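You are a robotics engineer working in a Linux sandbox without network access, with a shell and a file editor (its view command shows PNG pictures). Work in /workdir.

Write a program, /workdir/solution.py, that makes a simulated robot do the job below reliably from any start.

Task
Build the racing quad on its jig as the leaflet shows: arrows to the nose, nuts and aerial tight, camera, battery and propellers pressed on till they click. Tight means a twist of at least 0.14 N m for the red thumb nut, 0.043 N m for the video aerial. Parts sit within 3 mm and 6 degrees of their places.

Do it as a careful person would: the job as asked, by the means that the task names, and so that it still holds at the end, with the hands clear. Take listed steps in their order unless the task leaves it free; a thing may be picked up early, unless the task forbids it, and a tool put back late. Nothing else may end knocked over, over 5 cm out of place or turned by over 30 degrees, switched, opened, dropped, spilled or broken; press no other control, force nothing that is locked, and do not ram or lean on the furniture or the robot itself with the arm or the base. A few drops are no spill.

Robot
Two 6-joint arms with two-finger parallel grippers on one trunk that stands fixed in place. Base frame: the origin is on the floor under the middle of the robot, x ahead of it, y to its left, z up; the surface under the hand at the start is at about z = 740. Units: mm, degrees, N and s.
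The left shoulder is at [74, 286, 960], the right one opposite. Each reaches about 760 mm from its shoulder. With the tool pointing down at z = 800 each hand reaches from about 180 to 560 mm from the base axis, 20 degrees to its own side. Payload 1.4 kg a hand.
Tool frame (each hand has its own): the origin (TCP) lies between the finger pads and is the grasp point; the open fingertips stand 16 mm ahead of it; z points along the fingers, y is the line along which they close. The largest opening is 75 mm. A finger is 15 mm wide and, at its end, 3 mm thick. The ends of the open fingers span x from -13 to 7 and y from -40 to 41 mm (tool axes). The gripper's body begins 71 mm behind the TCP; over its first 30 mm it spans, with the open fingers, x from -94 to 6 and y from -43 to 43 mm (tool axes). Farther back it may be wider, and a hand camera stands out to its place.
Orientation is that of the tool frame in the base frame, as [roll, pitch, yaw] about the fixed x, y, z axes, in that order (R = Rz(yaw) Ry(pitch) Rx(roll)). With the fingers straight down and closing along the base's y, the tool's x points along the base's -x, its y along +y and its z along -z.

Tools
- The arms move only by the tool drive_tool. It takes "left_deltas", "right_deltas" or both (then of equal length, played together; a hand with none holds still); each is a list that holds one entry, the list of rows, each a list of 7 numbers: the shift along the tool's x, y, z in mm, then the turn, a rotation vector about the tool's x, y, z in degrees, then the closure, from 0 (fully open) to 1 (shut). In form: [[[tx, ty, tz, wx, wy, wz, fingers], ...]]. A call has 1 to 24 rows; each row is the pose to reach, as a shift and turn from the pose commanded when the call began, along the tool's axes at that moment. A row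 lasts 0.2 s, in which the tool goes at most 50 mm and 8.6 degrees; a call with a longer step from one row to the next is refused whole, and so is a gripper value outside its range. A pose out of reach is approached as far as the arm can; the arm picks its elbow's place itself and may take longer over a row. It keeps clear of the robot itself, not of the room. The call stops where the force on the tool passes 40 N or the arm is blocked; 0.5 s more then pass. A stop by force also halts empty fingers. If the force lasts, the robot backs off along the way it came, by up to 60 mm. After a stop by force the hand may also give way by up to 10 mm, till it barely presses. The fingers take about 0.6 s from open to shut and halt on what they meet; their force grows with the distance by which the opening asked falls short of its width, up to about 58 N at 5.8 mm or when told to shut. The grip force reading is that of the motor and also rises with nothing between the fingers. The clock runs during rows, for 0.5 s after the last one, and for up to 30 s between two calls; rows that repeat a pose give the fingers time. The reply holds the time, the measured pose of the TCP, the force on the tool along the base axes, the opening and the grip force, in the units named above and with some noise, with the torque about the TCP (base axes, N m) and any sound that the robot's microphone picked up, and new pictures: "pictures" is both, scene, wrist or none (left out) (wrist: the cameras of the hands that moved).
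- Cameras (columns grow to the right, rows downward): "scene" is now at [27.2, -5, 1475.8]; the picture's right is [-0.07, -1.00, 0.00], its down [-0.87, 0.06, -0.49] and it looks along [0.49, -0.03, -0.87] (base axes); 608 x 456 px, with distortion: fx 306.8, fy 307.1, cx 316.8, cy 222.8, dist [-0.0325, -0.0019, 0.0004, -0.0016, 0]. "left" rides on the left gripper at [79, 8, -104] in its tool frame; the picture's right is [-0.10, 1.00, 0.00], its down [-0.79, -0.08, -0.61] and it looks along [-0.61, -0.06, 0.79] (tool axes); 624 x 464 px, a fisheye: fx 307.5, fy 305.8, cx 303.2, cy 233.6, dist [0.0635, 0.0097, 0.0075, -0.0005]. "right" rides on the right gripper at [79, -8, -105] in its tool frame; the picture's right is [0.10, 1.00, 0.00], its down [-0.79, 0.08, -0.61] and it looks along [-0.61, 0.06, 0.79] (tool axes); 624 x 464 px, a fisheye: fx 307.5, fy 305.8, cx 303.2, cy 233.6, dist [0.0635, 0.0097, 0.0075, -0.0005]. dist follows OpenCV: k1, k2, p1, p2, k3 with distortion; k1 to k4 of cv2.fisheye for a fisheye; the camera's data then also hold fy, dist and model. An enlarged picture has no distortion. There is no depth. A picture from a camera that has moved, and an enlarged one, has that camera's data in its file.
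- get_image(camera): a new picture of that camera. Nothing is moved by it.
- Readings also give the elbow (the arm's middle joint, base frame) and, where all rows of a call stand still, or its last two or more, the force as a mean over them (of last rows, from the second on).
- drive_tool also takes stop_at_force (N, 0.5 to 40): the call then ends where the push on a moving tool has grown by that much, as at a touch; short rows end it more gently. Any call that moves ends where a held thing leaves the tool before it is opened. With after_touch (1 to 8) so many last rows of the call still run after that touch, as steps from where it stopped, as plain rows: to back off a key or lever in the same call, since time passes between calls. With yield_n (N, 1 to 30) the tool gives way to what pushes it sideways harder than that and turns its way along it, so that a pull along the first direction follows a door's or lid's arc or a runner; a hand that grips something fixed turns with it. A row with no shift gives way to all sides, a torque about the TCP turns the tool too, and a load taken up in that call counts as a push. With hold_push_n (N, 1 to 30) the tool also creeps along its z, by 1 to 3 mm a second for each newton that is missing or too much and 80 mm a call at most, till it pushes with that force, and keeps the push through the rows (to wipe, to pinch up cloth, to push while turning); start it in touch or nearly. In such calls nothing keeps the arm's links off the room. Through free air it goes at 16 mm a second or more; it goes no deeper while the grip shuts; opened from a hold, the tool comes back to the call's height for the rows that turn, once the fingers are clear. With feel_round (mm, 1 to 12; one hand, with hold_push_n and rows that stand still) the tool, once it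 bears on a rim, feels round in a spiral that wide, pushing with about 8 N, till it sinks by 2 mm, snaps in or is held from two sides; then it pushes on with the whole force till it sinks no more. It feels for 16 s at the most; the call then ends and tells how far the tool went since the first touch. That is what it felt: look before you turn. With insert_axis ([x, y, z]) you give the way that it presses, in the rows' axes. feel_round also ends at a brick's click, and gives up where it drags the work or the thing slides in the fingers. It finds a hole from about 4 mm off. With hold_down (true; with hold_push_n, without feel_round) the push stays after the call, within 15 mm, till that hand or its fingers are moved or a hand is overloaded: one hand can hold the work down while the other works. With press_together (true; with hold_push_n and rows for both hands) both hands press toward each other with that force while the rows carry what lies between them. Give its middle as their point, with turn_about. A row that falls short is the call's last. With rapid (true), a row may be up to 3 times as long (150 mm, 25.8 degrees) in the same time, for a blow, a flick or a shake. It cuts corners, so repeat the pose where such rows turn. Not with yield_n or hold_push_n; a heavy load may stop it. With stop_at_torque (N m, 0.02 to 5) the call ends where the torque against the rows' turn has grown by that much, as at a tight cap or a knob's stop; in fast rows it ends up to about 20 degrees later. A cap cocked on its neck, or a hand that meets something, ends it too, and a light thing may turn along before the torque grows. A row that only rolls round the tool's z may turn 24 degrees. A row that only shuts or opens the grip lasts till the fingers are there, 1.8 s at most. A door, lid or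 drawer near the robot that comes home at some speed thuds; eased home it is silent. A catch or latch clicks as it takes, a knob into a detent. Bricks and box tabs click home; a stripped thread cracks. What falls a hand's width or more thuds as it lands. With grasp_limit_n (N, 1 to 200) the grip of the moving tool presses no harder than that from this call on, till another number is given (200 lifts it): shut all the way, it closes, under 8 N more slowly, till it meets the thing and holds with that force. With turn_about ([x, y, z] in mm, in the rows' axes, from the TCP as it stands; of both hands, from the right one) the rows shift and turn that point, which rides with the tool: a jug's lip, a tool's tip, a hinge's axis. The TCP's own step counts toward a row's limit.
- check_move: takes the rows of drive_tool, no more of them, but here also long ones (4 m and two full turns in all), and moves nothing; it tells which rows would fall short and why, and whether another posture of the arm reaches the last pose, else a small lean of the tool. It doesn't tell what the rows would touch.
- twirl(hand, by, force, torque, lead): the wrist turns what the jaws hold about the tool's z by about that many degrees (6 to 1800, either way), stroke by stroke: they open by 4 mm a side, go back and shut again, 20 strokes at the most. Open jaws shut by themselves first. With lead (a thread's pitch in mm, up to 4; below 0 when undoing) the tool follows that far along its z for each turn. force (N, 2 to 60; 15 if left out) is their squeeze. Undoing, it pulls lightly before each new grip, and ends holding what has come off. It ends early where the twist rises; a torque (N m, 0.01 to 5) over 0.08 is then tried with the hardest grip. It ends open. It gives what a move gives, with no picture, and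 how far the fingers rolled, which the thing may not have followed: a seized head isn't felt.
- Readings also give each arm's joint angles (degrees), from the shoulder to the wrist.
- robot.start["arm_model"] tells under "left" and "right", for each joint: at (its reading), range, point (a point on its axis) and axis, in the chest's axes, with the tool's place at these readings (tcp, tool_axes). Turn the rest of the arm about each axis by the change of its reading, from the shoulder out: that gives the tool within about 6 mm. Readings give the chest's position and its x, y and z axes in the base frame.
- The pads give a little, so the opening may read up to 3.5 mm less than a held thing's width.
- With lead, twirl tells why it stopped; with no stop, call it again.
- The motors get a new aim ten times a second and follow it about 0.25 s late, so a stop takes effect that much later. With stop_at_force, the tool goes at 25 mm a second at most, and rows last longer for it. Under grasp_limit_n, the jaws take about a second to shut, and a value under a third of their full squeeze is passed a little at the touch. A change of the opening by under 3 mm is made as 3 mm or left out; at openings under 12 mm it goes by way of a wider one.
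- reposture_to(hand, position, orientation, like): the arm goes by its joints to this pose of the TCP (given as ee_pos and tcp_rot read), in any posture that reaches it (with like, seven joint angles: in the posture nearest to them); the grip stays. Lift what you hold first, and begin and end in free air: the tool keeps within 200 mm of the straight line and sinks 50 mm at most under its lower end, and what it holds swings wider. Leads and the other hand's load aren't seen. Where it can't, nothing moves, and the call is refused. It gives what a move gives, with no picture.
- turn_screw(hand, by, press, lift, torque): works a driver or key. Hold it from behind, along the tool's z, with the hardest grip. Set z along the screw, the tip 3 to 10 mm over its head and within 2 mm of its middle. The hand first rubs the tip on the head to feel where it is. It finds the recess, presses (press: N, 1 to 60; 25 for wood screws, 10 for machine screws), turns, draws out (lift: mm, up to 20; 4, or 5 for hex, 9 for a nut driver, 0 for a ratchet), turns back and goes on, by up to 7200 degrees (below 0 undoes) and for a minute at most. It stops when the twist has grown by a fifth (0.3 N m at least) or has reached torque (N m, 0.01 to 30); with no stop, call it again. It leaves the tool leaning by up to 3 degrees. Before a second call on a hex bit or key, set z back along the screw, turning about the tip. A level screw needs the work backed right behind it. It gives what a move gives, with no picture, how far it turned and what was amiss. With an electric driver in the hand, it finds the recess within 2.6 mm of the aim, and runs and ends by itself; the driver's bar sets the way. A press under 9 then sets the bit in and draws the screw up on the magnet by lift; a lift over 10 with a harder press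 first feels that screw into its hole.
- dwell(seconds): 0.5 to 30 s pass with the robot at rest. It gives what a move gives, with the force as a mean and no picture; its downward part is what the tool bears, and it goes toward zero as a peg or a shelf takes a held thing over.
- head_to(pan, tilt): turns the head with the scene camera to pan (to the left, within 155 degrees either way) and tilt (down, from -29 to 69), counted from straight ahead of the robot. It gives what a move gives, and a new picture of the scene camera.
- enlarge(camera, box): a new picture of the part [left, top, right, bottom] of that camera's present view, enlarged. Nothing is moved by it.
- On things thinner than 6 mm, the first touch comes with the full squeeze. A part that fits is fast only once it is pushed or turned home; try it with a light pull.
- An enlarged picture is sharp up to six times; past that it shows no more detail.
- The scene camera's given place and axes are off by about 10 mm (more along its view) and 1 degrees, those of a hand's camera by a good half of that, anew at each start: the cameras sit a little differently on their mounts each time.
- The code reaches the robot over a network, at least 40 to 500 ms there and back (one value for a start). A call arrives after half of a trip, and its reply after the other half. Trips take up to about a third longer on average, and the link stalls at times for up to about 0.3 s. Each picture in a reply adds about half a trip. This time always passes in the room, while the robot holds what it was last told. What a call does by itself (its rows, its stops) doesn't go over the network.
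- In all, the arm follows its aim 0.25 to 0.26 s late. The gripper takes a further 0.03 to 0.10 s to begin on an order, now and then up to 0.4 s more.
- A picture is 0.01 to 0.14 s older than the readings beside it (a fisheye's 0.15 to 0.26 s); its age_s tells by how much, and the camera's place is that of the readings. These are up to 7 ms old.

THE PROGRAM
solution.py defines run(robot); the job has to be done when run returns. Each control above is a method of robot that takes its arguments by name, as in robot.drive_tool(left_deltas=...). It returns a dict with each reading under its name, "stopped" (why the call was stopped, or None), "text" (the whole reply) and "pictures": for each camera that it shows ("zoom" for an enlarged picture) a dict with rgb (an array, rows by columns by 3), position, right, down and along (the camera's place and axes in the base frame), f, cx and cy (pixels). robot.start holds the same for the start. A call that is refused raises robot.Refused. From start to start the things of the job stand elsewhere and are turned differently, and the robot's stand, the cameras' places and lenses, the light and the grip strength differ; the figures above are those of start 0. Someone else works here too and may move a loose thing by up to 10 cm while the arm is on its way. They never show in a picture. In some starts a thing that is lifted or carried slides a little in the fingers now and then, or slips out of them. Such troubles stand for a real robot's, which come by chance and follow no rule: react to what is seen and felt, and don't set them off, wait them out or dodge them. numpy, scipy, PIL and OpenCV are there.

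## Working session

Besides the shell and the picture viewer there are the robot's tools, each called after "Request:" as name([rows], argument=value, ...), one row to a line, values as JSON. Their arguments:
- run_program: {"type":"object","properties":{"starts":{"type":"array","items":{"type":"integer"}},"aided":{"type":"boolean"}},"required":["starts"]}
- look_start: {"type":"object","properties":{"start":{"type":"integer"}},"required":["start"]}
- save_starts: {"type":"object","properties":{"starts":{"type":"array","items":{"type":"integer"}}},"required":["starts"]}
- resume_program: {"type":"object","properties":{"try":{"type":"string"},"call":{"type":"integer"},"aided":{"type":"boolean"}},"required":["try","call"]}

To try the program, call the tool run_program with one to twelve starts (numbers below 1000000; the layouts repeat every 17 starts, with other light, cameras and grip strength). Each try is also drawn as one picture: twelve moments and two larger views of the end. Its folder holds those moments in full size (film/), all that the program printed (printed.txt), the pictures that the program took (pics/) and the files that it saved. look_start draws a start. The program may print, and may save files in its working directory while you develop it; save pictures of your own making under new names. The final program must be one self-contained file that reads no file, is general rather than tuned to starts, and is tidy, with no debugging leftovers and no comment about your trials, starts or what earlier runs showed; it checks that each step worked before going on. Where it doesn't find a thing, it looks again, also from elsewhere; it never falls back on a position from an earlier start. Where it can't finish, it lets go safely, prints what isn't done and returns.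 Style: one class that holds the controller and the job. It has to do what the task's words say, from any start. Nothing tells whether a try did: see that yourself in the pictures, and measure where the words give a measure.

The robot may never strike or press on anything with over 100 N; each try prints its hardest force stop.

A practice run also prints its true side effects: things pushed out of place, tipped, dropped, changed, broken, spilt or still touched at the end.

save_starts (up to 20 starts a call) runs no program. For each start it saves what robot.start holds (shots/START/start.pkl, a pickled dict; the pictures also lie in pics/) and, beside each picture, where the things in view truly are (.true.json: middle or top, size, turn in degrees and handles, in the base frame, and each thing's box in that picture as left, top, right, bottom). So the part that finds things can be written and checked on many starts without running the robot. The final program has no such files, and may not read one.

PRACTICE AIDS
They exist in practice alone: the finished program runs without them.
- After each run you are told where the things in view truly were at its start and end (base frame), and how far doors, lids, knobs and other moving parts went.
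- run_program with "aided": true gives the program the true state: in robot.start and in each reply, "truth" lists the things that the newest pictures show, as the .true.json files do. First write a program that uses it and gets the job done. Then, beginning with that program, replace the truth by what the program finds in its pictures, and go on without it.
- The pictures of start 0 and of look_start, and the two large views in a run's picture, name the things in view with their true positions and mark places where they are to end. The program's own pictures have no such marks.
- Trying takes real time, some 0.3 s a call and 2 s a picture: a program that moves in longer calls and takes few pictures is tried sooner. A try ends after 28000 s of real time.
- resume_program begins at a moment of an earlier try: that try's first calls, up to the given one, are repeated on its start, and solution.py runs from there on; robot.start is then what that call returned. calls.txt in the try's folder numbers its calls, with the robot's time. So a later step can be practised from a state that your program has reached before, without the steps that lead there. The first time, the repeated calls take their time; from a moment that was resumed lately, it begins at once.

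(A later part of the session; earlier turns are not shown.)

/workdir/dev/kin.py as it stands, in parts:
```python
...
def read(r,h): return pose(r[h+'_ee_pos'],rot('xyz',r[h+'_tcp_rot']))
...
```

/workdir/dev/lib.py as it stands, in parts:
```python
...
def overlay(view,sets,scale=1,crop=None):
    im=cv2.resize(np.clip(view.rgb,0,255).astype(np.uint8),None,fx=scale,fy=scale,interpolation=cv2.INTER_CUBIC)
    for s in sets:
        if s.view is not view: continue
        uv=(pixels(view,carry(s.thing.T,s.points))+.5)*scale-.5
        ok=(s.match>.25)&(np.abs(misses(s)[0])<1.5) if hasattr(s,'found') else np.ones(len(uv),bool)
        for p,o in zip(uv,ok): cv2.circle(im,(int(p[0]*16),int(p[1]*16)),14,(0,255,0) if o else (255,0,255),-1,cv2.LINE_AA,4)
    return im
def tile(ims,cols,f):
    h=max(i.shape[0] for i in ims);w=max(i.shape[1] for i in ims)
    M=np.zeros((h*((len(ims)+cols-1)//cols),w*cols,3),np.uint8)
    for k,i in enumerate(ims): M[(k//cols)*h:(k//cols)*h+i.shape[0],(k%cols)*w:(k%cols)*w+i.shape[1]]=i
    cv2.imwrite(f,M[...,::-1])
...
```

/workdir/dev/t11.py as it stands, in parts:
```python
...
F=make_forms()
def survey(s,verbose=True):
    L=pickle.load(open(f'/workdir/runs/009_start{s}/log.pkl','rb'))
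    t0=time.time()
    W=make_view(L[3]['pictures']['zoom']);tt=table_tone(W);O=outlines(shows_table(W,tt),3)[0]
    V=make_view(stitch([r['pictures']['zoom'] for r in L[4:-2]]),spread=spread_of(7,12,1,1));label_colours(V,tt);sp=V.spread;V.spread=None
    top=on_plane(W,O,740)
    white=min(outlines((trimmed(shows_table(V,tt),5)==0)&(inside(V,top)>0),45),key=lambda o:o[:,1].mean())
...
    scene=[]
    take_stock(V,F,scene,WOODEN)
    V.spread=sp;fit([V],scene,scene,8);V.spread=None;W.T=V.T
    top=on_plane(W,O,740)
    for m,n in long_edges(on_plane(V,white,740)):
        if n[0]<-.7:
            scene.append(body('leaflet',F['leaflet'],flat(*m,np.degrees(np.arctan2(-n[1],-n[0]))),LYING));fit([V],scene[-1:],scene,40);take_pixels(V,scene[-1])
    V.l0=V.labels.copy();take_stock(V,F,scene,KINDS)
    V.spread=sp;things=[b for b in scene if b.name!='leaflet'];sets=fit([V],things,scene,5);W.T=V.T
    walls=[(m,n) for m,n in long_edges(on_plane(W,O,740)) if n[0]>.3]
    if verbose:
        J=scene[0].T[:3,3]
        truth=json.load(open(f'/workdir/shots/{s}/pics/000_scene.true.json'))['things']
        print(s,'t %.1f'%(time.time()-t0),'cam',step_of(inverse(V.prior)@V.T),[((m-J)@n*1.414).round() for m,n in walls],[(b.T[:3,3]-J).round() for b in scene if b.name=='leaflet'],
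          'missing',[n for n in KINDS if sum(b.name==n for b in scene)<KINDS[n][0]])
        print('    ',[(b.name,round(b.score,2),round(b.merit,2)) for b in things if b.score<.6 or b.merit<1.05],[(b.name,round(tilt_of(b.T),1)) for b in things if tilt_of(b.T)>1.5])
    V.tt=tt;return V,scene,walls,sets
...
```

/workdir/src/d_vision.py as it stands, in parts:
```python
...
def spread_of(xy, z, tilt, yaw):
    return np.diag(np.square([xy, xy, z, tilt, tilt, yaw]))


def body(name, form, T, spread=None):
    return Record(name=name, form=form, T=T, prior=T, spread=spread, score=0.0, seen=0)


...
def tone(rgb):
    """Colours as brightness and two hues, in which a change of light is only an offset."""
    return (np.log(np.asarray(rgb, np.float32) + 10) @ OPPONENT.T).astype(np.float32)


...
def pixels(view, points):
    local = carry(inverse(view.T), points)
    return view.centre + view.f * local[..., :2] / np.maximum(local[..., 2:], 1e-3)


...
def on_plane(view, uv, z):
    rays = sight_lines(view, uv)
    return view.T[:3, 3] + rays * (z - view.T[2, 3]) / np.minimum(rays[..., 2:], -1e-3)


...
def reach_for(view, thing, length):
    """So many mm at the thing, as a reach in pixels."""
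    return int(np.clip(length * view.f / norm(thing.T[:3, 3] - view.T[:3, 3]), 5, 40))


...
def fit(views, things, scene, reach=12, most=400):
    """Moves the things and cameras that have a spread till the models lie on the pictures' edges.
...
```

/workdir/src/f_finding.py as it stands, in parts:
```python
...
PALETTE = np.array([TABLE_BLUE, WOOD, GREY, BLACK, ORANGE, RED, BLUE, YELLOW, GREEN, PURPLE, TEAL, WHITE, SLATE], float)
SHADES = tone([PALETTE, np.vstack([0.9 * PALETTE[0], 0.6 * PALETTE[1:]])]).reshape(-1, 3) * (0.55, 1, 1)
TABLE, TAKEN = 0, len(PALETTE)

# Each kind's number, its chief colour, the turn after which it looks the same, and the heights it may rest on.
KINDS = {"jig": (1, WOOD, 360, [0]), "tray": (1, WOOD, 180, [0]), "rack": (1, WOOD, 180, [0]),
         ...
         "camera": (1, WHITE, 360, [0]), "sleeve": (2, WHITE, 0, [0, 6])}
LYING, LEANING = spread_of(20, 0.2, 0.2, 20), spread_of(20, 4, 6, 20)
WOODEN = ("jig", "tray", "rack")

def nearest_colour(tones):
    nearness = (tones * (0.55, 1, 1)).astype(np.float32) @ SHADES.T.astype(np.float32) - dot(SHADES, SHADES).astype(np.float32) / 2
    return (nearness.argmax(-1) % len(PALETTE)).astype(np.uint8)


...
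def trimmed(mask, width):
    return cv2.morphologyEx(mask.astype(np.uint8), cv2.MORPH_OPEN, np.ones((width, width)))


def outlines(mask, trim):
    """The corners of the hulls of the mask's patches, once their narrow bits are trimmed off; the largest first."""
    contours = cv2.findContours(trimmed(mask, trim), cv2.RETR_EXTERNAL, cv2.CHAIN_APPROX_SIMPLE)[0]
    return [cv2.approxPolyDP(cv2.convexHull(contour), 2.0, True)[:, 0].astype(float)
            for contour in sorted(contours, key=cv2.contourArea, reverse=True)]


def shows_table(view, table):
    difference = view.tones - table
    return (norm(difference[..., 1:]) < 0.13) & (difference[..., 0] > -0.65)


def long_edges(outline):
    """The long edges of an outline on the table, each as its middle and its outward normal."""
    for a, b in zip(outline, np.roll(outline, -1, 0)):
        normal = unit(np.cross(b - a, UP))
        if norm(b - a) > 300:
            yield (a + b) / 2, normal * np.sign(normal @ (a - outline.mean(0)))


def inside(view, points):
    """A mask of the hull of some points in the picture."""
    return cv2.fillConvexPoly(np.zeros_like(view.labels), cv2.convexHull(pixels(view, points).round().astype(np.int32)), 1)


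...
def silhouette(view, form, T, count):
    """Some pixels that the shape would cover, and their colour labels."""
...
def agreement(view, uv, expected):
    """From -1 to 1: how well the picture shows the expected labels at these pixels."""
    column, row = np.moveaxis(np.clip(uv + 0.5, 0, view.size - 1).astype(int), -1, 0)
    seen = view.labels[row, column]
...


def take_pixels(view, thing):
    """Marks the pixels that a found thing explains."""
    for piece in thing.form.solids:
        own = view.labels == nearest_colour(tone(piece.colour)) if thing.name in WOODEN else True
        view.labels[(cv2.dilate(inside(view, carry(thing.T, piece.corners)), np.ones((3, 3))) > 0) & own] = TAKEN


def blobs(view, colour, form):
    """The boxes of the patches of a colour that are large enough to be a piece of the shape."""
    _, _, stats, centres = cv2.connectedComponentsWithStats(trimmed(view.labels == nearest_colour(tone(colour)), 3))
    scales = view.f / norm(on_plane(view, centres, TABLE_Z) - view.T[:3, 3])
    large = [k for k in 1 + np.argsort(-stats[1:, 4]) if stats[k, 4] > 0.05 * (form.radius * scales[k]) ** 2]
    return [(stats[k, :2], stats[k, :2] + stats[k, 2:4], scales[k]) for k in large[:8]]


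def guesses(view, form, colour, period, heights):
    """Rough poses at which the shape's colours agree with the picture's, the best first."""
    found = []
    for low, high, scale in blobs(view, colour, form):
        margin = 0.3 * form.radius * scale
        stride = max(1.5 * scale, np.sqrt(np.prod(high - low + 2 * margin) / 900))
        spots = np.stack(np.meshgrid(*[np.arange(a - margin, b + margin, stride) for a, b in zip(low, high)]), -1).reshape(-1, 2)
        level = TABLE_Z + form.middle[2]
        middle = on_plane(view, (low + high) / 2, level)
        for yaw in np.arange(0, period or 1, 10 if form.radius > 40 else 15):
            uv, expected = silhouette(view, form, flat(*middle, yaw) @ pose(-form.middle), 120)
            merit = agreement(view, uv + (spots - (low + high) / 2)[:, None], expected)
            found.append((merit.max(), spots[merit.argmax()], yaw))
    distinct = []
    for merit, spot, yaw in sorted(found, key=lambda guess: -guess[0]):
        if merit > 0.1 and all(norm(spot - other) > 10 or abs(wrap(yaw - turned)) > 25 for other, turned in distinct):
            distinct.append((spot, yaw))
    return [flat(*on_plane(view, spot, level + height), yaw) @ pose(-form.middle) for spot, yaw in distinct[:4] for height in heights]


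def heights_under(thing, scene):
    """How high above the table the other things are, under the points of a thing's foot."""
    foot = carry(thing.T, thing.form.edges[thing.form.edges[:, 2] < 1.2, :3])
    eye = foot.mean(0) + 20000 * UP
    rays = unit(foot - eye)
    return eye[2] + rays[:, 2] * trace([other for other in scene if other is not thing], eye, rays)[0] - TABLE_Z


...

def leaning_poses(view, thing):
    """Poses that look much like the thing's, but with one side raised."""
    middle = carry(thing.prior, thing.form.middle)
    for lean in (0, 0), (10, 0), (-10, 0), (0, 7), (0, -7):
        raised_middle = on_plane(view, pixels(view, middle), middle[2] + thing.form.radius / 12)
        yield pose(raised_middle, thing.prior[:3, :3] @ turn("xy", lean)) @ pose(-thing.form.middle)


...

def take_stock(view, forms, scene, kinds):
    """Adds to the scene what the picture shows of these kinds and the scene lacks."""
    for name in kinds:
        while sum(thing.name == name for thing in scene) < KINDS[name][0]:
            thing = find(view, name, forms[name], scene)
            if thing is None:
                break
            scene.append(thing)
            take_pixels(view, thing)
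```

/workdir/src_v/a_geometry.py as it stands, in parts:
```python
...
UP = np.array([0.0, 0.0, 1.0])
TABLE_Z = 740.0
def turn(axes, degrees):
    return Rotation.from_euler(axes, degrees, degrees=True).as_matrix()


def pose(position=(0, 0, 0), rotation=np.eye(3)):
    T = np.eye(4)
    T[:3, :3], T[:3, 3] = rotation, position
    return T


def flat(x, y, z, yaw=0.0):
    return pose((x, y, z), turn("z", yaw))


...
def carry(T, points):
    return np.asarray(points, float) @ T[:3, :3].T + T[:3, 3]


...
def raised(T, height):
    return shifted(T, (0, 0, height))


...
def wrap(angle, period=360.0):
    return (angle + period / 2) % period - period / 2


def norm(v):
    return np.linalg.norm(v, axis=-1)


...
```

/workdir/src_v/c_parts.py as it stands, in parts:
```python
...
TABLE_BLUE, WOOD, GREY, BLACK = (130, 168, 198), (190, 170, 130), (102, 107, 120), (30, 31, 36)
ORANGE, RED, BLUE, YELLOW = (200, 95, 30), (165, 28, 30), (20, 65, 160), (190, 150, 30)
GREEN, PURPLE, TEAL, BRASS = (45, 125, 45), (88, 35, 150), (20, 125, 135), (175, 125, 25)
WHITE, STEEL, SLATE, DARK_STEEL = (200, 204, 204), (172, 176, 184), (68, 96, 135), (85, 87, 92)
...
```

View /workdir/v/a.png

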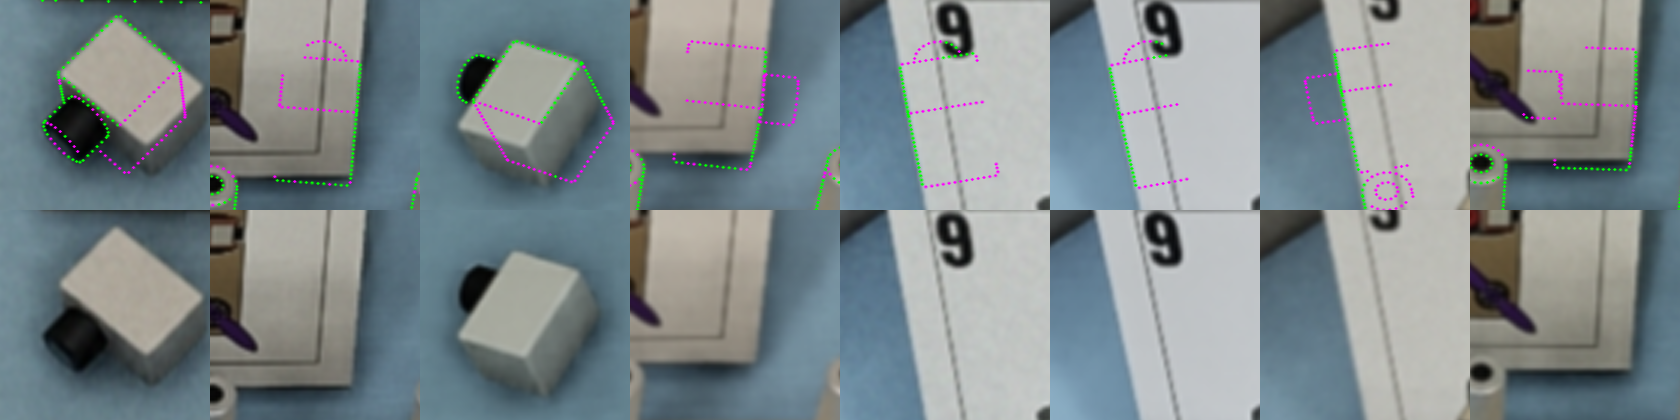

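```bash
cd /workdir; python - <<'E'
s=open('/workdir/src/f_finding.py').read()
a=s.index('# Each kind');b=s.index('LYING, LEANING')
s=s[:a]+'''# Each kind's number, its chief colour, the turn after which it looks the same, the heights it may
# stand on, and the attitudes (roll, pitch) in which it may rest besides upright.
ON_ITS_SIDES, UPSIDE_DOWN = [(90, 0), (-90, 0)], [(180, 0)]
KINDS = {name: Record(count=count, colour=colour, period=period, heights=heights, attitudes=attitudes)
         for name, count, colour, period, heights, attitudes in [
    ("jig", 1, WOOD, 360, [0], []), ("tray", 1, WOOD, 180, [0], []), ("rack", 1, WOOD, 180, [0], []),
    ("top plate", 1, BLACK, 180, [0, 14], []), ("bottom plate", 1, BLACK, 360, [0, 14], []),
    ("green arm", 2, GREEN, 360, [0], []), ("purple arm", 2, PURPLE, 360, [0], []),
    ("red board", 1, RED, 360, [0], []), ("blue board", 1, BLUE, 360, [0], []), ("yellow board", 1, YELLOW, 360, [0], []),
    ("green propeller", 2, GREEN, 180, [0], []), ("purple propeller", 2, PURPLE, 180, [0], []),
    ("battery", 1, WHITE, 360, [0], []), ("aerial", 1, TEAL, 0, [0, 6], []), ("nut", 2, RED, 0, [0], []),
    ("camera", 1, WHITE, 360, [0], ON_ITS_SIDES + UPSIDE_DOWN + [(0, -90)]), ("sleeve", 2, WHITE, 0, [0, 6], [])]}
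'''+s[b:]
s=s.replace("LYING, LEANING = spread_of(20, 0.2, 0.2, 20), spread_of(20, 4, 6, 20)\n","")
a=s.index('def guesses(');b=s.index('def heights_under')
s=s[:a]+'''def resting(form, attitude):
    """The shape's pose when it rests in an attitude at height 0, with its middle over the origin."""
    R = turn("xy", attitude)
    return pose((*-(R @ form.middle)[:2], -(form.corners @ R[2]).min()), R)


def guesses(view, form, kind, attitude):
    """Rough poses at which the shape's colours agree with the picture's, each with the height it stands on."""
    rest, found = resting(form, attitude), []
    level = carry(rest, form.middle)[2]
    for low, high, scale in blobs(view, kind.colour, form):
        margin = 0.3 * form.radius * scale
        stride = max(1.5 * scale, np.sqrt(np.prod(high - low + 2 * margin) / 900))
        spots = np.stack(np.meshgrid(*[np.arange(a - margin, b + margin, stride) for a, b in zip(low, high)]), -1).reshape(-1, 2)
        middle = on_plane(view, (low + high) / 2, TABLE_Z + level) - level * UP
        for yaw in np.arange(0, 360 if attitude[0] % 180 else kind.period or 1, 10 if form.radius > 40 else 15):
            uv, expected = silhouette(view, form, flat(*middle, yaw) @ rest, 120)
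            merit = agreement(view, uv + (spots - (low + high) / 2)[:, None], expected)
            found.append((merit.max(), spots[merit.argmax()], yaw))
    distinct = []
    for merit, spot, yaw in sorted(found, key=lambda guess: -guess[0]):
        if merit > 0.1 and all(norm(spot - other) > 10 or abs(wrap(yaw - turned)) > 25 for other, turned in distinct):
            distinct.append((spot, yaw))
    return [(flat(*on_plane(view, spot, TABLE_Z + level + height) - level * UP, yaw) @ rest, height)
            for spot, yaw in distinct[:4] for height in kind.heights]


'''+s[b:]
s=s.replace('''    foot = carry(thing.T, thing.form.edges[thing.form.edges[:, 2] < 1.2, :3])
''','''    foot = carry(thing.T, thing.form.edges[:, :3])
    foot = foot[foot[:, 2] < foot[:, 2].min() + 1.2]
''')
a=s.index('def leaning_poses');b=s.index('def take_stock')
s=s[:a]+'''def lying(T):
    """The spread of a pose that is free to slide and turn on a level surface."""
    return level_spread(T, 20, 0.2, 0.2, 20)


def leaning_poses(view, thing):
    """Poses that look much like the thing's, but with one side raised."""
    middle = carry(thing.prior, thing.form.middle)
    for lean in (0, 0), (10, 0), (-10, 0), (0, 7), (0, -7):
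        raised_middle = on_plane(view, pixels(view, middle), middle[2] + thing.form.radius / 12)
        yield pose(raised_middle, thing.prior[:3, :3] @ turn("xy", lean)) @ pose(-thing.form.middle)


def find(view, name, form, scene):
    """The likeliest thing of this kind in the picture, or None."""
    def rated(T, spread, handicap):
        thing = body(name, form, T, spread)
        fit([view], [thing], scene, reach_for(view, thing, 3 + form.radius / 10), 200)
        thing.merit = thing.score + agreement(view, *silhouette(view, form, thing.T, 600)) - handicap
        return thing

    found = []
    for attitude in [(0, 0)] + KINDS[name].attitudes:
        for T, height in guesses(view, form, KINDS[name], attitude):
            under = heights_under(body(name, form, T), [b for b in scene if b.name in WOODEN])
            if abs(under.max() - height) < 3 or (height == 0 and np.median(under) < 1):
                found.append(rated(T, lying(T), 0.02 * any(attitude)))
    best = max(found, key=lambda thing: thing.merit, default=None)
    if best and best.score < 0.6 and name not in WOODEN:
        leaning = [rated(T, level_spread(T, 20, 4, 6, 20), 0.15) for T in leaning_poses(view, best)]
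        best = max([best] + leaning, key=lambda thing: thing.merit)
    return best if best and best.merit > 0.75 and best.score > 0.3 else None


'''+s[b:]
s=s.replace("KINDS[name][0]","KINDS[name].count")
open('/workdir/src/f_finding.py','w').write(s)
s=open('/workdir/src/d_vision.py').read()
s=s.replace('''def body(name''','''def level_spread(T, xy, z, tilt, yaw):
    """A spread along the room's axes, for a pose T in any attitude."""
    axes = np.kron(np.eye(2), T[:3, :3])
    return axes.T @ spread_of(xy, z, tilt, yaw) @ axes


def body(name''')
open('/workdir/src/d_vision.py','w').write(s)
s=open('/workdir/dev/t11.py').read()
s=s.replace("KINDS[n][0]","KINDS[n].count").replace(",LYING)",",lying(np.eye(4)))")
s=s.replace("take_pixels(V,scene[-1])","V.labels[cv2.dilate(inside(V,on_plane(V,white,740)),np.ones((9,25)))>0]=TAKEN")
open('/workdir/dev/t11.py','w').write(s)
E
cat > dev/t13.py <<'E'
exec(open('/workdir/dev/t11.py').read().split("if __name__")[0])
ims=[]
for s in (0,1,2,3,4,5,6,7,9,10,11,12,13,14,15):
    V,scene,walls,sets=survey(s);J=scene[0].T[:3,3]
    for c in [b for b in scene if b.name=='camera']:
      print('     cam',c.T[:3,3],c.T[2,:3],c.score)
      u=pixels(V,carry(c.T,c.form.middle)).astype(int)
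      o=overlay(V,sets,3);ims.append(o[3*u[1]-105:3*u[1]+105,3*u[0]-105:3*u[0]+105])
tile(ims,8,'/workdir/v/a.png')
E
python dev/t13.py | sed 's/np.float64//g; s/array//g; s/t [0-9.]* cam \[[^]]*\]//; s/[()]//g'
```

```text
0  [504.0, 358.0, 503.0] [[154.,  -8.,   0.]] missing []
     [] ['camera', 90.0]
     cam [348.48  57.86 749.6 ] [-0.  1. -0.] 0.87248322147651
1  [501.0, 361.0, 498.0] [[152.,  -7.,   0.]] missing []
     ['blue board', 0.73, 0.94, 'sleeve', 0.4, 0.87] ['bottom plate', 5.6, 'camera', 90.0]
     cam [577.13 325.05 749.6 ] [0. 1. 0.] 0.8775510204081632
2  [501.0, 306.0, 506.0] [[155.,  12.,   0.]] missing []
     ['tray', 0.7, 1.0] ['camera', 90.0, 'sleeve', 7.1]
     cam [527.31 518.33 749.6 ] [0. 1. 0.] 0.8066666666666666
3  [498.0, 290.0, 506.0] [[141.,  18.,   0.]] missing ['sleeve']
     ['tray', 0.68, 0.92] ['camera', 90.0]
     cam [507.3  327.22 749.6 ] [0. 1. 0.] 0.8571428571428571
4  [505.0, 356.0, 509.0] [[155.,  -4.,  -0.]] missing []
     ['tray', 0.67, 0.85, 'sleeve', 0.45, 0.89] []
     cam [582.87 392.24 740.  ] [-0.  0.  1.] 0.8794326241134752
5  [506.0, 303.0, 504.0] [[154.,  23.,   0.]] missing []
     ['camera', 0.47, 1.29, 'sleeve', 0.51, 1.2] ['bottom plate', 13.7, 'camera', 180.0]
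     cam [ 584.97 -120.91  766.3 ] [ 0.  0. -1.] 0.4666666666666667
6  [505.0, 353.0, 503.0] [[154.,   8.,   0.]] missing []
     [] ['bottom plate', 7.3]
     cam [484.38 438.22 740.  ] [0. 0. 1.] 0.8652482269503546
7  [507.0, 306.0, 508.0] [] missing ['sleeve']
     ['tray', 0.59, 1.15, 'green propeller', 0.5, 1.45, 'camera', 0.48, 1.29] ['camera', 172.4]
     cam [622.92 209.62 768.53] [-0.11 -0.07 -0.99] 0.48
9  [506.0, 358.0, 504.0] [[154.,  -8.,   0.]] missing ['camera']
     ['tray', 0.78, 0.98, 'yellow board', 0.58, 1.18] []
10  [507.0, 358.0, 507.0] [[154.,  -2.,  -0.]] missing []
     ['sleeve', 0.68, 0.81] ['bottom plate', 2.8, 'camera', 90.0, 'sleeve', 10.2]
     cam [569.95 318.73 749.6 ] [-0.  1.  0.] 0.7708333333333334
11  [503.0, 349.0, 504.0] [[154.,  10.,   0.]] missing []
     ['tray', 0.52, 0.97] ['camera', 90.0]
     cam [540.14 492.92 749.6 ] [-0.  1.  0.] 0.9
12  [498.0, 304.0, 507.0] [[154.,  -5.,  -0.]] missing []
     ['tray', 0.76, 1.04] []
     cam [505.8  373.49 740.  ] [-0.  0.  1.] 0.8652482269503546
13  [508.0, 362.0, 504.0] [[153.,  -6.,   0.]] missing ['nut']
     ['sleeve', 0.45, 0.85] ['bottom plate', 6.6, 'camera', 90.0]
     cam [557.64 269.55 749.6 ] [0. 1. 0.] 0.8947368421052632
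14  [502.0, 354.0, 507.0] [[156.,  -8.,   0.]] missing ['sleeve']
     [] ['bottom plate', 6.2, 'camera', 90.0]
     cam [572.9  217.83 749.6 ] [ 0.  1. -0.] 0.847682119205298
15  [508.0, 301.0, 503.0] [[156.,   6.,   0.]] missing []
     ['tray', 0.71, 0.95] ['camera', 90.0]
     cam [515.35 428.68 749.6 ] [ 0.  1. -0.] 0.90625
```

View /workdir/v/a.png

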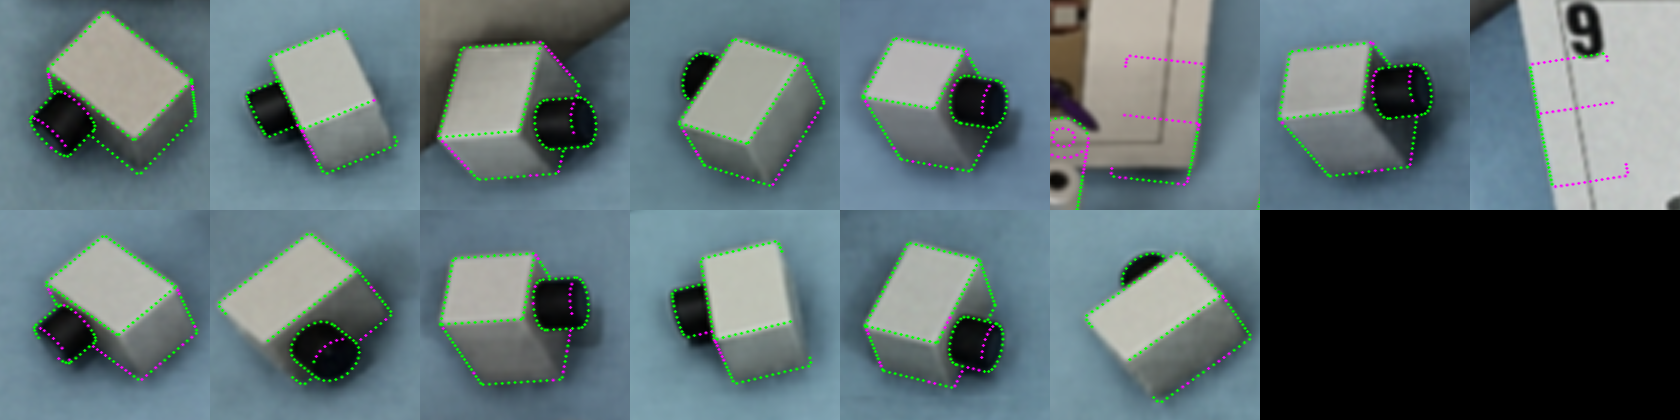

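```bash
cd /workdir; python - <<'E'
s=open('/workdir/src/f_finding.py').read()
a=s.index('def outlines');b=s.index('def long_edges')
s=s[:a]+'''def table_patch(view, table):
    """A mask of the table's bare top."""
    difference = view.tones - table
    mask = trimmed((norm(difference[..., 1:]) < 0.13) & (difference[..., 0] > -0.65), 3)
    _, patches, stats, _ = cv2.connectedComponentsWithStats(mask)
    return patches == 1 + stats[1:, cv2.CC_STAT_AREA].argmax()


def outline_of(mask):
    hull = cv2.convexHull(cv2.findNonZero(mask.astype(np.uint8)))
    return cv2.approxPolyDP(hull, 2.0, True)[:, 0].astype(float)


def find_leaflet(view, patch, form):
    """The leaflet stands where the table's far rim runs straight across."""
    columns = np.nonzero(patch.any(0))[0][::4]
    rim = on_plane(view, np.c_[columns, patch.argmax(0)[columns]], TABLE_Z)
    level_with = np.abs(rim[:, :1] - rim[:, 0]) < 6
    T = pose(np.median(rim[level_with[level_with.sum(1).argmax()]], 0))
    leaflet = body("leaflet", form, T, lying(T))
    fit([view], [leaflet], [], 30)
    return leaflet


'''+s[b:]
open('/workdir/src/f_finding.py','w').write(s)
s=open('/workdir/dev/t11.py').read()
s=s.replace("outlines(shows_table(W,tt),3)[0]","outline_of(table_patch(W,tt))")
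a=s.index("    white=");b=s.index("    V.labels[(cv2.erode");s=s[:a]+s[b:]
a=s.index("    for m,n in long_edges(on_plane(V,white");b=s.index("    V.l0")
s=s[:a]+"    lf=find_leaflet(V,table_patch(V,tt),F['leaflet']);scene.append(lf);V.labels[cv2.dilate(inside(V,carry(lf.T,lf.form.corners)),np.ones((3,25)))>0]=TAKEN\n"+s[b:]
s=s.replace("[(b.T[:3,3]-J).round() for b in scene if b.name=='leaflet']","(lf.T[:3,3]-J).round(),round(lf.score,2)")
open('/workdir/dev/t11.py','w').write(s)
E
python dev/t11.py 0 1 2 3 4 5 6 7 9 10 11 12 13 14 15 2>&1 | sed 's/np.float64//g; s/array//g; s/cam \[[^]]*\]//; s/[()]//g'
```

```text
0 t 6.9  [504.0, 358.0, 503.0] [154.   6.   0.] 0.8 missing []
     [] ['camera', 90.0]
1 t 8.0  [501.0, 361.0, 509.0] [152.   6.   0.] 0.67 missing []
     ['blue board', 0.73, 0.94, 'sleeve', 0.4, 0.87] ['bottom plate', 5.6, 'camera', 90.0]
2 t 6.4  [501.0, 306.0, 506.0] [155.  12.   0.] 0.77 missing ['camera']
     ['tray', 0.7, 1.0] []
3 t 7.4  [498.0, 290.0, 505.0] [141.  18.   0.] 0.76 missing []
     ['tray', 0.68, 0.92, 'sleeve', 0.63, 1.02] ['camera', 90.0, 'sleeve', 11.0]
4 t 9.2  [505.0, 356.0, 509.0] [154.  -4.  -0.] 0.66 missing []
     ['tray', 0.67, 0.85] []
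5 t 7.9  [506.0, 303.0, 504.0] [154.   8.   0.] 0.78 missing []
     [] ['bottom plate', 13.7, 'camera', 90.0]
6 t 7.6  [505.0, 353.0, 496.0] [154.   8.   0.] 0.73 missing []
     ['camera', 0.57, 0.81] ['bottom plate', 7.3, 'camera', 76.2]
7 t 8.1  [507.0, 306.0, 508.0] [154.  10.   0.] 0.78 missing []
     ['tray', 0.59, 1.15, 'green propeller', 0.5, 1.45] ['camera', 90.0]
9 t 8.4  [506.0, 358.0, 504.0] [154.   7.   0.] 0.78 missing ['camera']
     ['tray', 0.77, 0.98, 'yellow board', 0.58, 1.18] []
10 t 8.2  [507.0, 358.0, 507.0] [154.  12.  -0.] 0.59 missing []
     ['sleeve', 0.68, 0.81] ['bottom plate', 2.8, 'camera', 90.0, 'sleeve', 10.2]
11 t 8.3  [503.0, 349.0, 504.0] [154.  10.   0.] 0.76 missing []
     ['tray', 0.52, 0.97] ['camera', 90.0]
12 t 7.2  [498.0, 304.0, 507.0] [153.   9.  -0.] 0.77 missing []
     ['tray', 0.76, 1.04] []
13 t 7.6  [508.0, 362.0, 504.0] [153.   7.   0.] 0.74 missing ['nut']
     ['sleeve', 0.46, 0.87] ['bottom plate', 6.6, 'camera', 90.0]
14 t 8.4  [502.0, 354.0, 507.0] [156.  -8.   0.] 0.77 missing []
     ['sleeve', 0.78, 1.03] ['bottom plate', 6.2, 'camera', 90.0]
15 t 7.6  [508.0, 301.0, 503.0] [155.   6.   0.] 0.75 missing []
     ['tray', 0.71, 0.95] ['camera', 90.0]
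```

```bash
cd /workdir; sed -i 's/level_spread(T, 20, 4, 6, 20), 0.15)/level_spread(T, 20, 4, 6, 20), 0.3)/' src/f_finding.py; cat > dev/t13.py <<'E'
exec(open('/workdir/dev/t11.py').read().split("if __name__")[0])
ims=[]
_g=guesses
def guesses(view,form,kind,att):
    g=_g(view,form,kind,att)
    if form is F['camera']:
        print('  ',att,[(T[:2,3].round().tolist(),round(agreement(view,*silhouette(view,form,T,300)),2)) for T,h in g])
        if att==(0,0): ims.append(np.vstack([PALETTE,[255,0,255]]).astype('u1')[view.labels][:420,200:1800]);print([(l.tolist(),(h-l).tolist()) for l,h,s in blobs(view,WHITE,form)])
    return g
for s in (2,6,9):
    V,scene,walls,sets=survey(s)
tile(ims,1,'/workdir/v/a.png')
E
python dev/t13.py | sed 's/np.float64//g; s/array//g; s/t [0-9.]* cam \[[^]]*\]//; s/[()]//g'
```

```text
   0, 0 [[579.0, -64.0], 0.37, [581.0, -67.0], 0.39, [576.0, -66.0], 0.35, [579.0, -62.0], 0.36]
[[1339, 130], [18, 39], [1415, 125], [19, 42], [527, 216], [25, 23], [1390, 91], [9, 37], [1117, 273], [18, 3]]
   90, 0 [[592.0, -65.0], 0.39, [587.0, -53.0], 0.33, [573.0, -60.0], 0.37, [579.0, -51.0], 0.33]
   -90, 0 [[570.0, -54.0], 0.33, [595.0, -61.0], 0.37, [575.0, -73.0], 0.33, [567.0, -58.0], 0.38]
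   180, 0 [[580.0, -58.0], 0.44, [584.0, -65.0], 0.36, [579.0, -64.0], 0.38, [579.0, -61.0], 0.36]
   0, -90 [[579.0, -66.0], 0.32, [584.0, -68.0], 0.35, [584.0, -58.0], 0.34, [575.0, -55.0], 0.35]
2  [501.0, 306.0, 506.0] [155.  12.   0.] 0.77 missing ['camera']
     ['tray', 0.7, 1.0] []
   0, 0 [[538.0, -19.0], 0.45, [543.0, -22.0], 0.41, [542.0, -23.0], 0.43, [542.0, -22.0], 0.48]
[[832, 227], [30, 29], [1554, 52], [11, 102], [1498, 156], [18, 42], [1576, 153], [18, 43], [1239, 305], [30, 3], [1215, 305], [18, 3], [1174, 305], [15, 3]]
   90, 0 [[558.0, -21.0], 0.43, [532.0, -16.0], 0.42, [542.0, 2.0], 0.39, [497.0, 448.0], 0.45]
   -90, 0 [[558.0, -16.0], 0.42, [535.0, -21.0], 0.4, [544.0, -35.0], 0.42, [542.0, -8.0], 0.41]
   180, 0 [[543.0, -16.0], 0.51, [539.0, -21.0], 0.45, [546.0, -17.0], 0.39, [544.0, -73.0], 0.46]
   0, -90 [[536.0, -11.0], 0.42, [544.0, -14.0], 0.41, [545.0, -25.0], 0.42, [542.0, -26.0], 0.39]
6  [505.0, 353.0, 496.0] [154.   8.   0.] 0.73 missing []
     ['camera', 0.43, 0.78] ['bottom plate', 7.3, 'camera', 90.0]
   0, 0 [[499.0, -188.0], 0.31, [499.0, -192.0], 0.31, [492.0, -190.0], 0.35, [492.0, -188.0], 0.32]
[[1525, 36], [22, 103], [775, 155], [30, 24], [1553, 144], [21, 40], [1474, 141], [21, 44], [1542, 425], [8, 11], [1160, 437], [9, 10], [1638, 200], [21, 3]]
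   90, 0 [[514.0, -198.0], 0.37, [511.0, -142.0], 0.3, [507.0, -199.0], 0.28, [496.0, -137.0], 0.29]
   -90, 0 [[515.0, -197.0], 0.29, [496.0, -111.0], 0.28, [482.0, -185.0], 0.3, [503.0, -184.0], 0.26]
   180, 0 [[498.0, -190.0], 0.35, [491.0, -127.0], 0.37, [500.0, -190.0], 0.32, [499.0, -191.0], 0.28]
   0, -90 [[506.0, -183.0], 0.29, [507.0, -193.0], 0.27, [507.0, -189.0], 0.3, [505.0, -136.0], 0.32]
9  [506.0, 358.0, 504.0] [154.   7.   0.] 0.78 missing ['camera']
     ['tray', 0.77, 0.98, 'yellow board', 0.58, 1.18] []
```

```bash
cd /workdir; python - <<'E'
s=open('/workdir/src/f_finding.py').read()
s=s.replace('''    ("camera", 1, WHITE, 360, [0], ON_ITS_SIDES + UPSIDE_DOWN + [(0, -90)]), ("sleeve", 2, WHITE, 0, [0, 6], [])]}''','''    ("sleeve", 2, WHITE, 0, [0, 6], []), ("camera", 1, WHITE, 360, [0], ON_ITS_SIDES + UPSIDE_DOWN + [(0, -90)])]}''')
s=s.replace('''        if merit > 0.1 and all(norm(spot - other) > 10 or abs(wrap(yaw - turned)) > 25 for other, turned in distinct):
''','''        alike = [abs(wrap(yaw - turned)) for other, turned in distinct if norm(spot - other) < form.radius * scale]
        if merit > 0.1 and len(alike) < 3 and min(alike, default=180) > 25:
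''').replace("distinct[:4]","distinct[:6]")
s=s.replace("trimmed(view.labels == nearest_colour(tone(colour)), 3)","trimmed(view.on_table & (view.labels == nearest_colour(tone(colour))), 3)")
s=s.replace('''    seen = view.labels[row, column]
    return np.select([seen == expected, seen == TABLE, seen == TAKEN], [1.0, -1.0, 0.1], 0.0).mean(-1)''','''    return CREDIT[expected, view.labels[row, column]].mean(-1)''')
s=s.replace('''TABLE, TAKEN = 0, len(PALETTE)
''','''TABLE, TAKEN, PALE = 0, len(PALETTE), [2, 11, 12]

# What it counts to see one label (column) where another (row) is expected.
CREDIT = np.eye(TAKEN, TAKEN + 1)
CREDIT[:, TABLE], CREDIT[:, TAKEN] = -1, 0.1
CREDIT[np.ix_(PALE, PALE)] = 0.4 + 0.6 * np.eye(3)
CREDIT[PALE, TABLE] = -0.5
''')
open('/workdir/src/f_finding.py','w').write(s)
s=open('/workdir/dev/t11.py').read()
s=s.replace("V.labels[(cv2.erode(inside(V,top),np.ones((9,9)))==0)&np.isin(V.labels,nearest_colour(tone([WHITE,GREY,BLACK,WOOD])))]=TAKEN","V.on_table=(cv2.erode(inside(V,top),np.ones((9,9)))>0)|~np.isin(V.labels,nearest_colour(tone([WHITE,GREY,BLACK,WOOD])))")
open('/workdir/dev/t11.py','w').write(s)
E
python dev/t11.py 0 1 2 3 4 5 6 7 9 10 11 12 13 14 15 2>&1 | sed 's/np.float64//g; s/array//g; s/cam \[.*missing/missing/; s/[()]//g'
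```

```text
0 t 6.9 missing []
     [] ['camera', 90.0]
1 t 7.2 missing ['blue board']
     ['bottom plate', 0.4, 1.24, 'sleeve', 0.44, 1.14] ['camera', 90.0]
2 t 6.9 missing []
     ['tray', 0.7, 0.97] ['camera', 90.0]
3 t 7.2 missing []
     ['tray', 0.68, 0.92] ['camera', 90.0]
4 t 7.2 missing []
     ['tray', 0.67, 0.85] []
5 t 6.6 missing []
     [] ['bottom plate', 13.7, 'camera', 90.0]
6 t 7.5 missing []
     [] ['bottom plate', 7.4]
7 t 6.6 missing []
     ['green propeller', 0.5, 1.46] ['camera', 90.0]
9 t 6.2 missing []
     ['tray', 0.78, 0.99, 'yellow board', 0.58, 1.18] []
10 t 5.3 missing []
     [] ['camera', 90.0]
11 t 5.2 missing []
     ['tray', 0.55, 0.96] ['camera', 90.0]
12 t 4.6 missing []
     ['tray', 0.76, 1.03] []
13 t 4.9 missing ['nut', 'sleeve']
     [] ['bottom plate', 6.6, 'camera', 90.0]
14 t 7.0 missing []
     [] ['bottom plate', 6.2, 'camera', 90.0]
15 t 6.0 missing []
     ['tray', 0.71, 0.94] ['camera', 90.0]
```

```bash
cd /workdir; sed -i 's/level_spread(T, 20, 4, 6, 20), 0.3)/level_spread(T, 20, 4, 6, 20), 8 \/ form.radius)/; s/best.score < 0.6 and name/best.score < 0.7 and name/' src/f_finding.py; cat > dev/t13.py <<'E'
exec(open('/workdir/dev/t11.py').read().split("if __name__")[0])
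ims=[]
_g=guesses
def guesses(view,form,kind,att):
    g=_g(view,form,kind,att)
    if form is F['sleeve']:
        print('  ',att,[(T[:3,3].round().tolist(),round(agreement(view,*silhouette(view,form,T,300)),2)) for T,h in g if h])
    return g
for s in (1,13,3,14):
    V,scene,walls,sets=survey(s);u=pixels(V,scene[0].T[:3,3]+(115,-200,20)).astype(int)
    for im in (overlay(V,sets,3),overlay(V,[],3),cv2.resize(np.vstack([PALETTE,[255,0,255]]).astype('u1')[V.l0],None,fx=3,fy=3)): ims.append(im[3*u[1]-120:3*u[1]+120,3*u[0]-220:3*u[0]+220])
tile(ims,3,'/workdir/v/a.png')
E
python dev/t13.py | sed 's/np.float64//g; s/array//g; s/cam \[.*missing/missing/; s/[()]//g'
```

```text
   0, 0 [[574.0, 320.0, 746.0], 0.79, [631.0, -185.0, 746.0], 0.71, [613.0, -125.0, 746.0], 0.48, [736.0, -176.0, 746.0], 0.33, [367.0, -180.0, 746.0], 0.18, [520.0, 109.0, 746.0], 0.13]
   0, 0 [[574.0, 320.0, 746.0], 0.79, [613.0, -125.0, 746.0], 0.48, [736.0, -176.0, 746.0], 0.33, [367.0, -180.0, 746.0], 0.18, [520.0, 109.0, 746.0], 0.13, [420.0, 80.0, 746.0], 0.18]
1 t 5.3 missing []
     ['blue board', 0.73, 0.94, 'sleeve', 0.44, 1.14] ['bottom plate', 5.6, 'camera', 90.0]
   0, 0 [[558.0, 267.0, 746.0], 0.78, [606.0, -217.0, 746.0], 0.59, [600.0, -159.0, 746.0], 0.5, [713.0, -211.0, 746.0], 0.39, [495.0, 69.0, 746.0], 0.17]
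   0, 0 [[558.0, 267.0, 746.0], 0.78, [600.0, -159.0, 746.0], 0.5, [713.0, -211.0, 746.0], 0.39, [495.0, 69.0, 746.0], 0.17]
13 t 5.2 missing ['nut', 'sleeve']
     [] ['bottom plate', 6.6, 'camera', 90.0]
   0, 0 [[508.0, 313.0, 746.0], 0.83, [562.0, -196.0, 746.0], 0.65, [565.0, -142.0, 746.0], 0.48, [580.0, -164.0, 746.0], 0.4, [446.0, 90.0, 746.0], 0.17]
   0, 0 [[508.0, 313.0, 746.0], 0.83, [565.0, -142.0, 746.0], 0.48, [580.0, -164.0, 746.0], 0.4, [446.0, 90.0, 746.0], 0.17]
3 t 5.2 missing []
     ['tray', 0.68, 0.92] ['camera', 90.0]
   0, 0 [[549.0, 219.0, 746.0], 0.73, [665.0, 117.0, 746.0], 0.66, [569.0, -326.0, 746.0], 0.55, [571.0, -271.0, 746.0], 0.38]
   0, 0 [[549.0, 219.0, 746.0], 0.73, [665.0, 117.0, 746.0], 0.66, [571.0, -271.0, 746.0], 0.38]
14 t 5.2 missing []
     [] ['bottom plate', 6.2, 'camera', 90.0]
```

View /workdir/v/a.png

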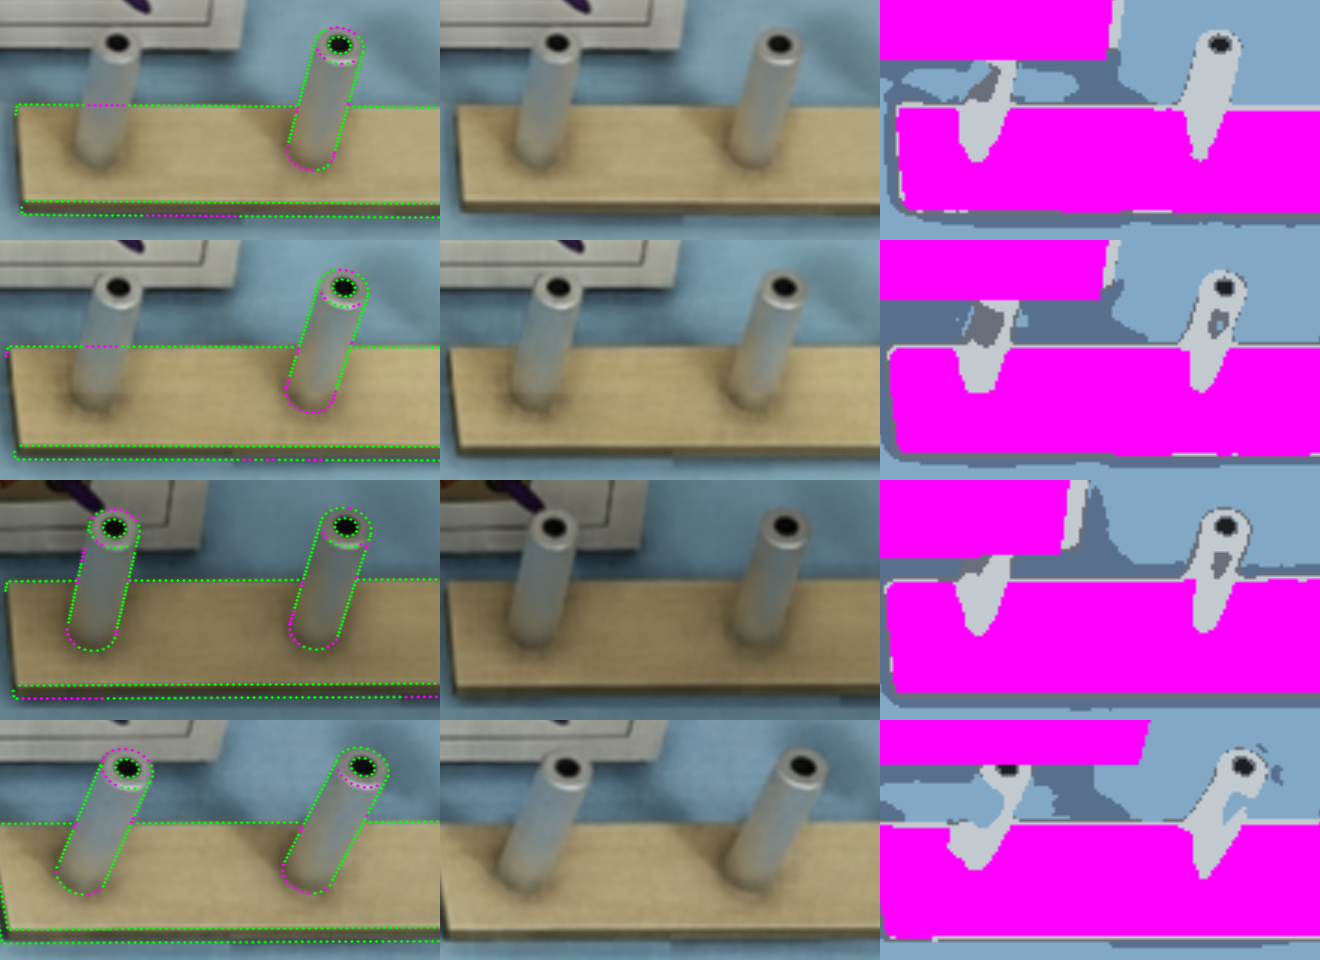

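```bash
cd /workdir; python - <<'E'
s=open('/workdir/src/f_finding.py').read()
s=s.replace('''    ("sleeve", 2, WHITE, 0, [0, 6], []), ("camera", 1, WHITE, 360, [0], ON_ITS_SIDES + UPSIDE_DOWN + [(0, -90)])]}''','''    ("camera", 1, WHITE, 360, [0], ON_ITS_SIDES + UPSIDE_DOWN + [(0, -90)]), ("sleeve", 2, WHITE, 0, [0, 6], [])]}''')
s=s.replace('''    found = []
    for attitude in''','''    holes = [rack.T @ pose((x, 0, 6)) for rack in scene if rack.name == "rack" and name == "sleeve" for x in (-55, 0, 55)]
    found = [rated(T, lying(T), 0) for T in holes if all(norm(T[:3, 3] - other.T[:3, 3]) > 5 for other in scene)]
    for attitude in''')
open('/workdir/src/f_finding.py','w').write(s)
E
python dev/t11.py 0 1 2 3 4 5 6 7 9 10 11 12 13 14 15 2>&1 | sed 's/np.float64//g; s/array//g; s/cam \[.*missing/missing/; s/[()]//g' | paste - -; python - <<'E'
import pickle,numpy as np
S=pickle.load(open('/workdir/dev/scenes.pkl','rb'))
for s,(B,w) in S.items():
    J=B[0][1][:3,3];print(s,[(T[:3,3]-J).round().astype(int).tolist() for n,T in B if n in('sleeve','aerial','battery','nut')])
E
```

```text
0 t 5.2 missing []	     [] ['camera', 90.0]
1 t 5.6 missing []	     ['blue board', 0.73, 0.94] ['bottom plate', 5.6, 'camera', 90.0]
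2 t 5.3 missing []	     ['tray', 0.7, 0.97] ['camera', 90.0]
3 t 5.6 missing []	     ['tray', 0.68, 0.92] ['camera', 90.0]
4 t 5.8 missing []	     ['tray', 0.67, 0.85] []
5 t 5.3 missing []	     [] ['bottom plate', 13.7, 'camera', 90.0]
6 t 5.7 missing []	     [] ['bottom plate', 7.4]
7 t 5.7 missing []	     ['green propeller', 0.5, 1.46] ['camera', 90.0]
9 t 6.4 missing []	     ['tray', 0.78, 0.99, 'yellow board', 0.58, 1.18] []
10 t 5.7 missing []	     [] ['bottom plate', 2.9, 'camera', 90.0]
11 t 5.5 missing []	     ['tray', 0.56, 0.96] ['camera', 90.0]
12 t 5.4 missing []	     ['tray', 0.75, 1.03] []
13 t 5.2 missing ['nut']	     [] ['bottom plate', 6.6, 'camera', 90.0]
14 t 5.5 missing []	     [] ['bottom plate', 6.2, 'camera', 90.0]
15 t 5.0 missing []	     ['tray', 0.71, 0.94] ['camera', 90.0]
0 [[94, 221, 0], [115, -281, 6], [65, -370, 0], [42, -184, 0], [115, -226, 6], [115, -171, 6]]
1 [[101, 226, 0], [117, -280, 6], [35, -153, 0], [-173, -45, 0], [117, -225, 6], [116, -170, 6]]
2 [[81, 262, 0], [122, -278, 6], [28, -128, 0], [34, -324, 0], [119, -167, 6], [120, -223, 6]]
3 [[-150, 88, 0], [117, -280, 6], [-179, -376, 0], [11, -316, 0], [116, -225, 6], [116, -170, 6]]
4 [[86, 222, 0], [121, -279, 6], [89, -250, 0], [-103, -60, 0], [120, -223, 6], [119, -168, 6]]
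5 [[98, 226, 0], [118, -280, 6], [52, -397, 0], [30, -156, 0], [116, -170, 6], [117, -225, 6]]
6 [[96, 214, 0], [115, -281, 6], [-1, -398, 0], [-23, -107, 0], [114, -225, 6], [115, -170, 6]]
7 [[76, 269, 0], [120, -279, 6], [55, -395, 0], [-117, -5, 0], [118, -168, 6], [119, -223, 6]]
9 [[106, 226, 0], [114, -281, 6], [40, -350, 0], [-116, -403, 0], [114, -226, 6], [115, -171, 6]]
10 [[94, 229, 0], [124, -278, 6], [-168, -359, 0], [-114, -405, 0], [122, -223, 6], [120, -167, 6]]
11 [[106, 233, 0], [118, -279, 6], [-21, -401, 0], [-20, -103, 0], [117, -224, 6], [116, -169, 6]]
12 [[92, 216, 0], [120, -279, 6], [55, -375, 0], [-18, -365, 0], [118, -169, 6], [119, -224, 6]]
13 [[-166, 94, 0], [116, -279, 6], [-202, -385, 0], [116, -224, 6], [116, -169, 6]]
14 [[103, 228, 0], [116, -280, 6], [72, -395, 0], [47, -166, 0], [116, -225, 6], [116, -170, 6]]
15 [[-142, 0, 0], [112, -282, 6], [69, -378, 0], [-101, -402, 0], [113, -171, 6], [112, -227, 6]]
```

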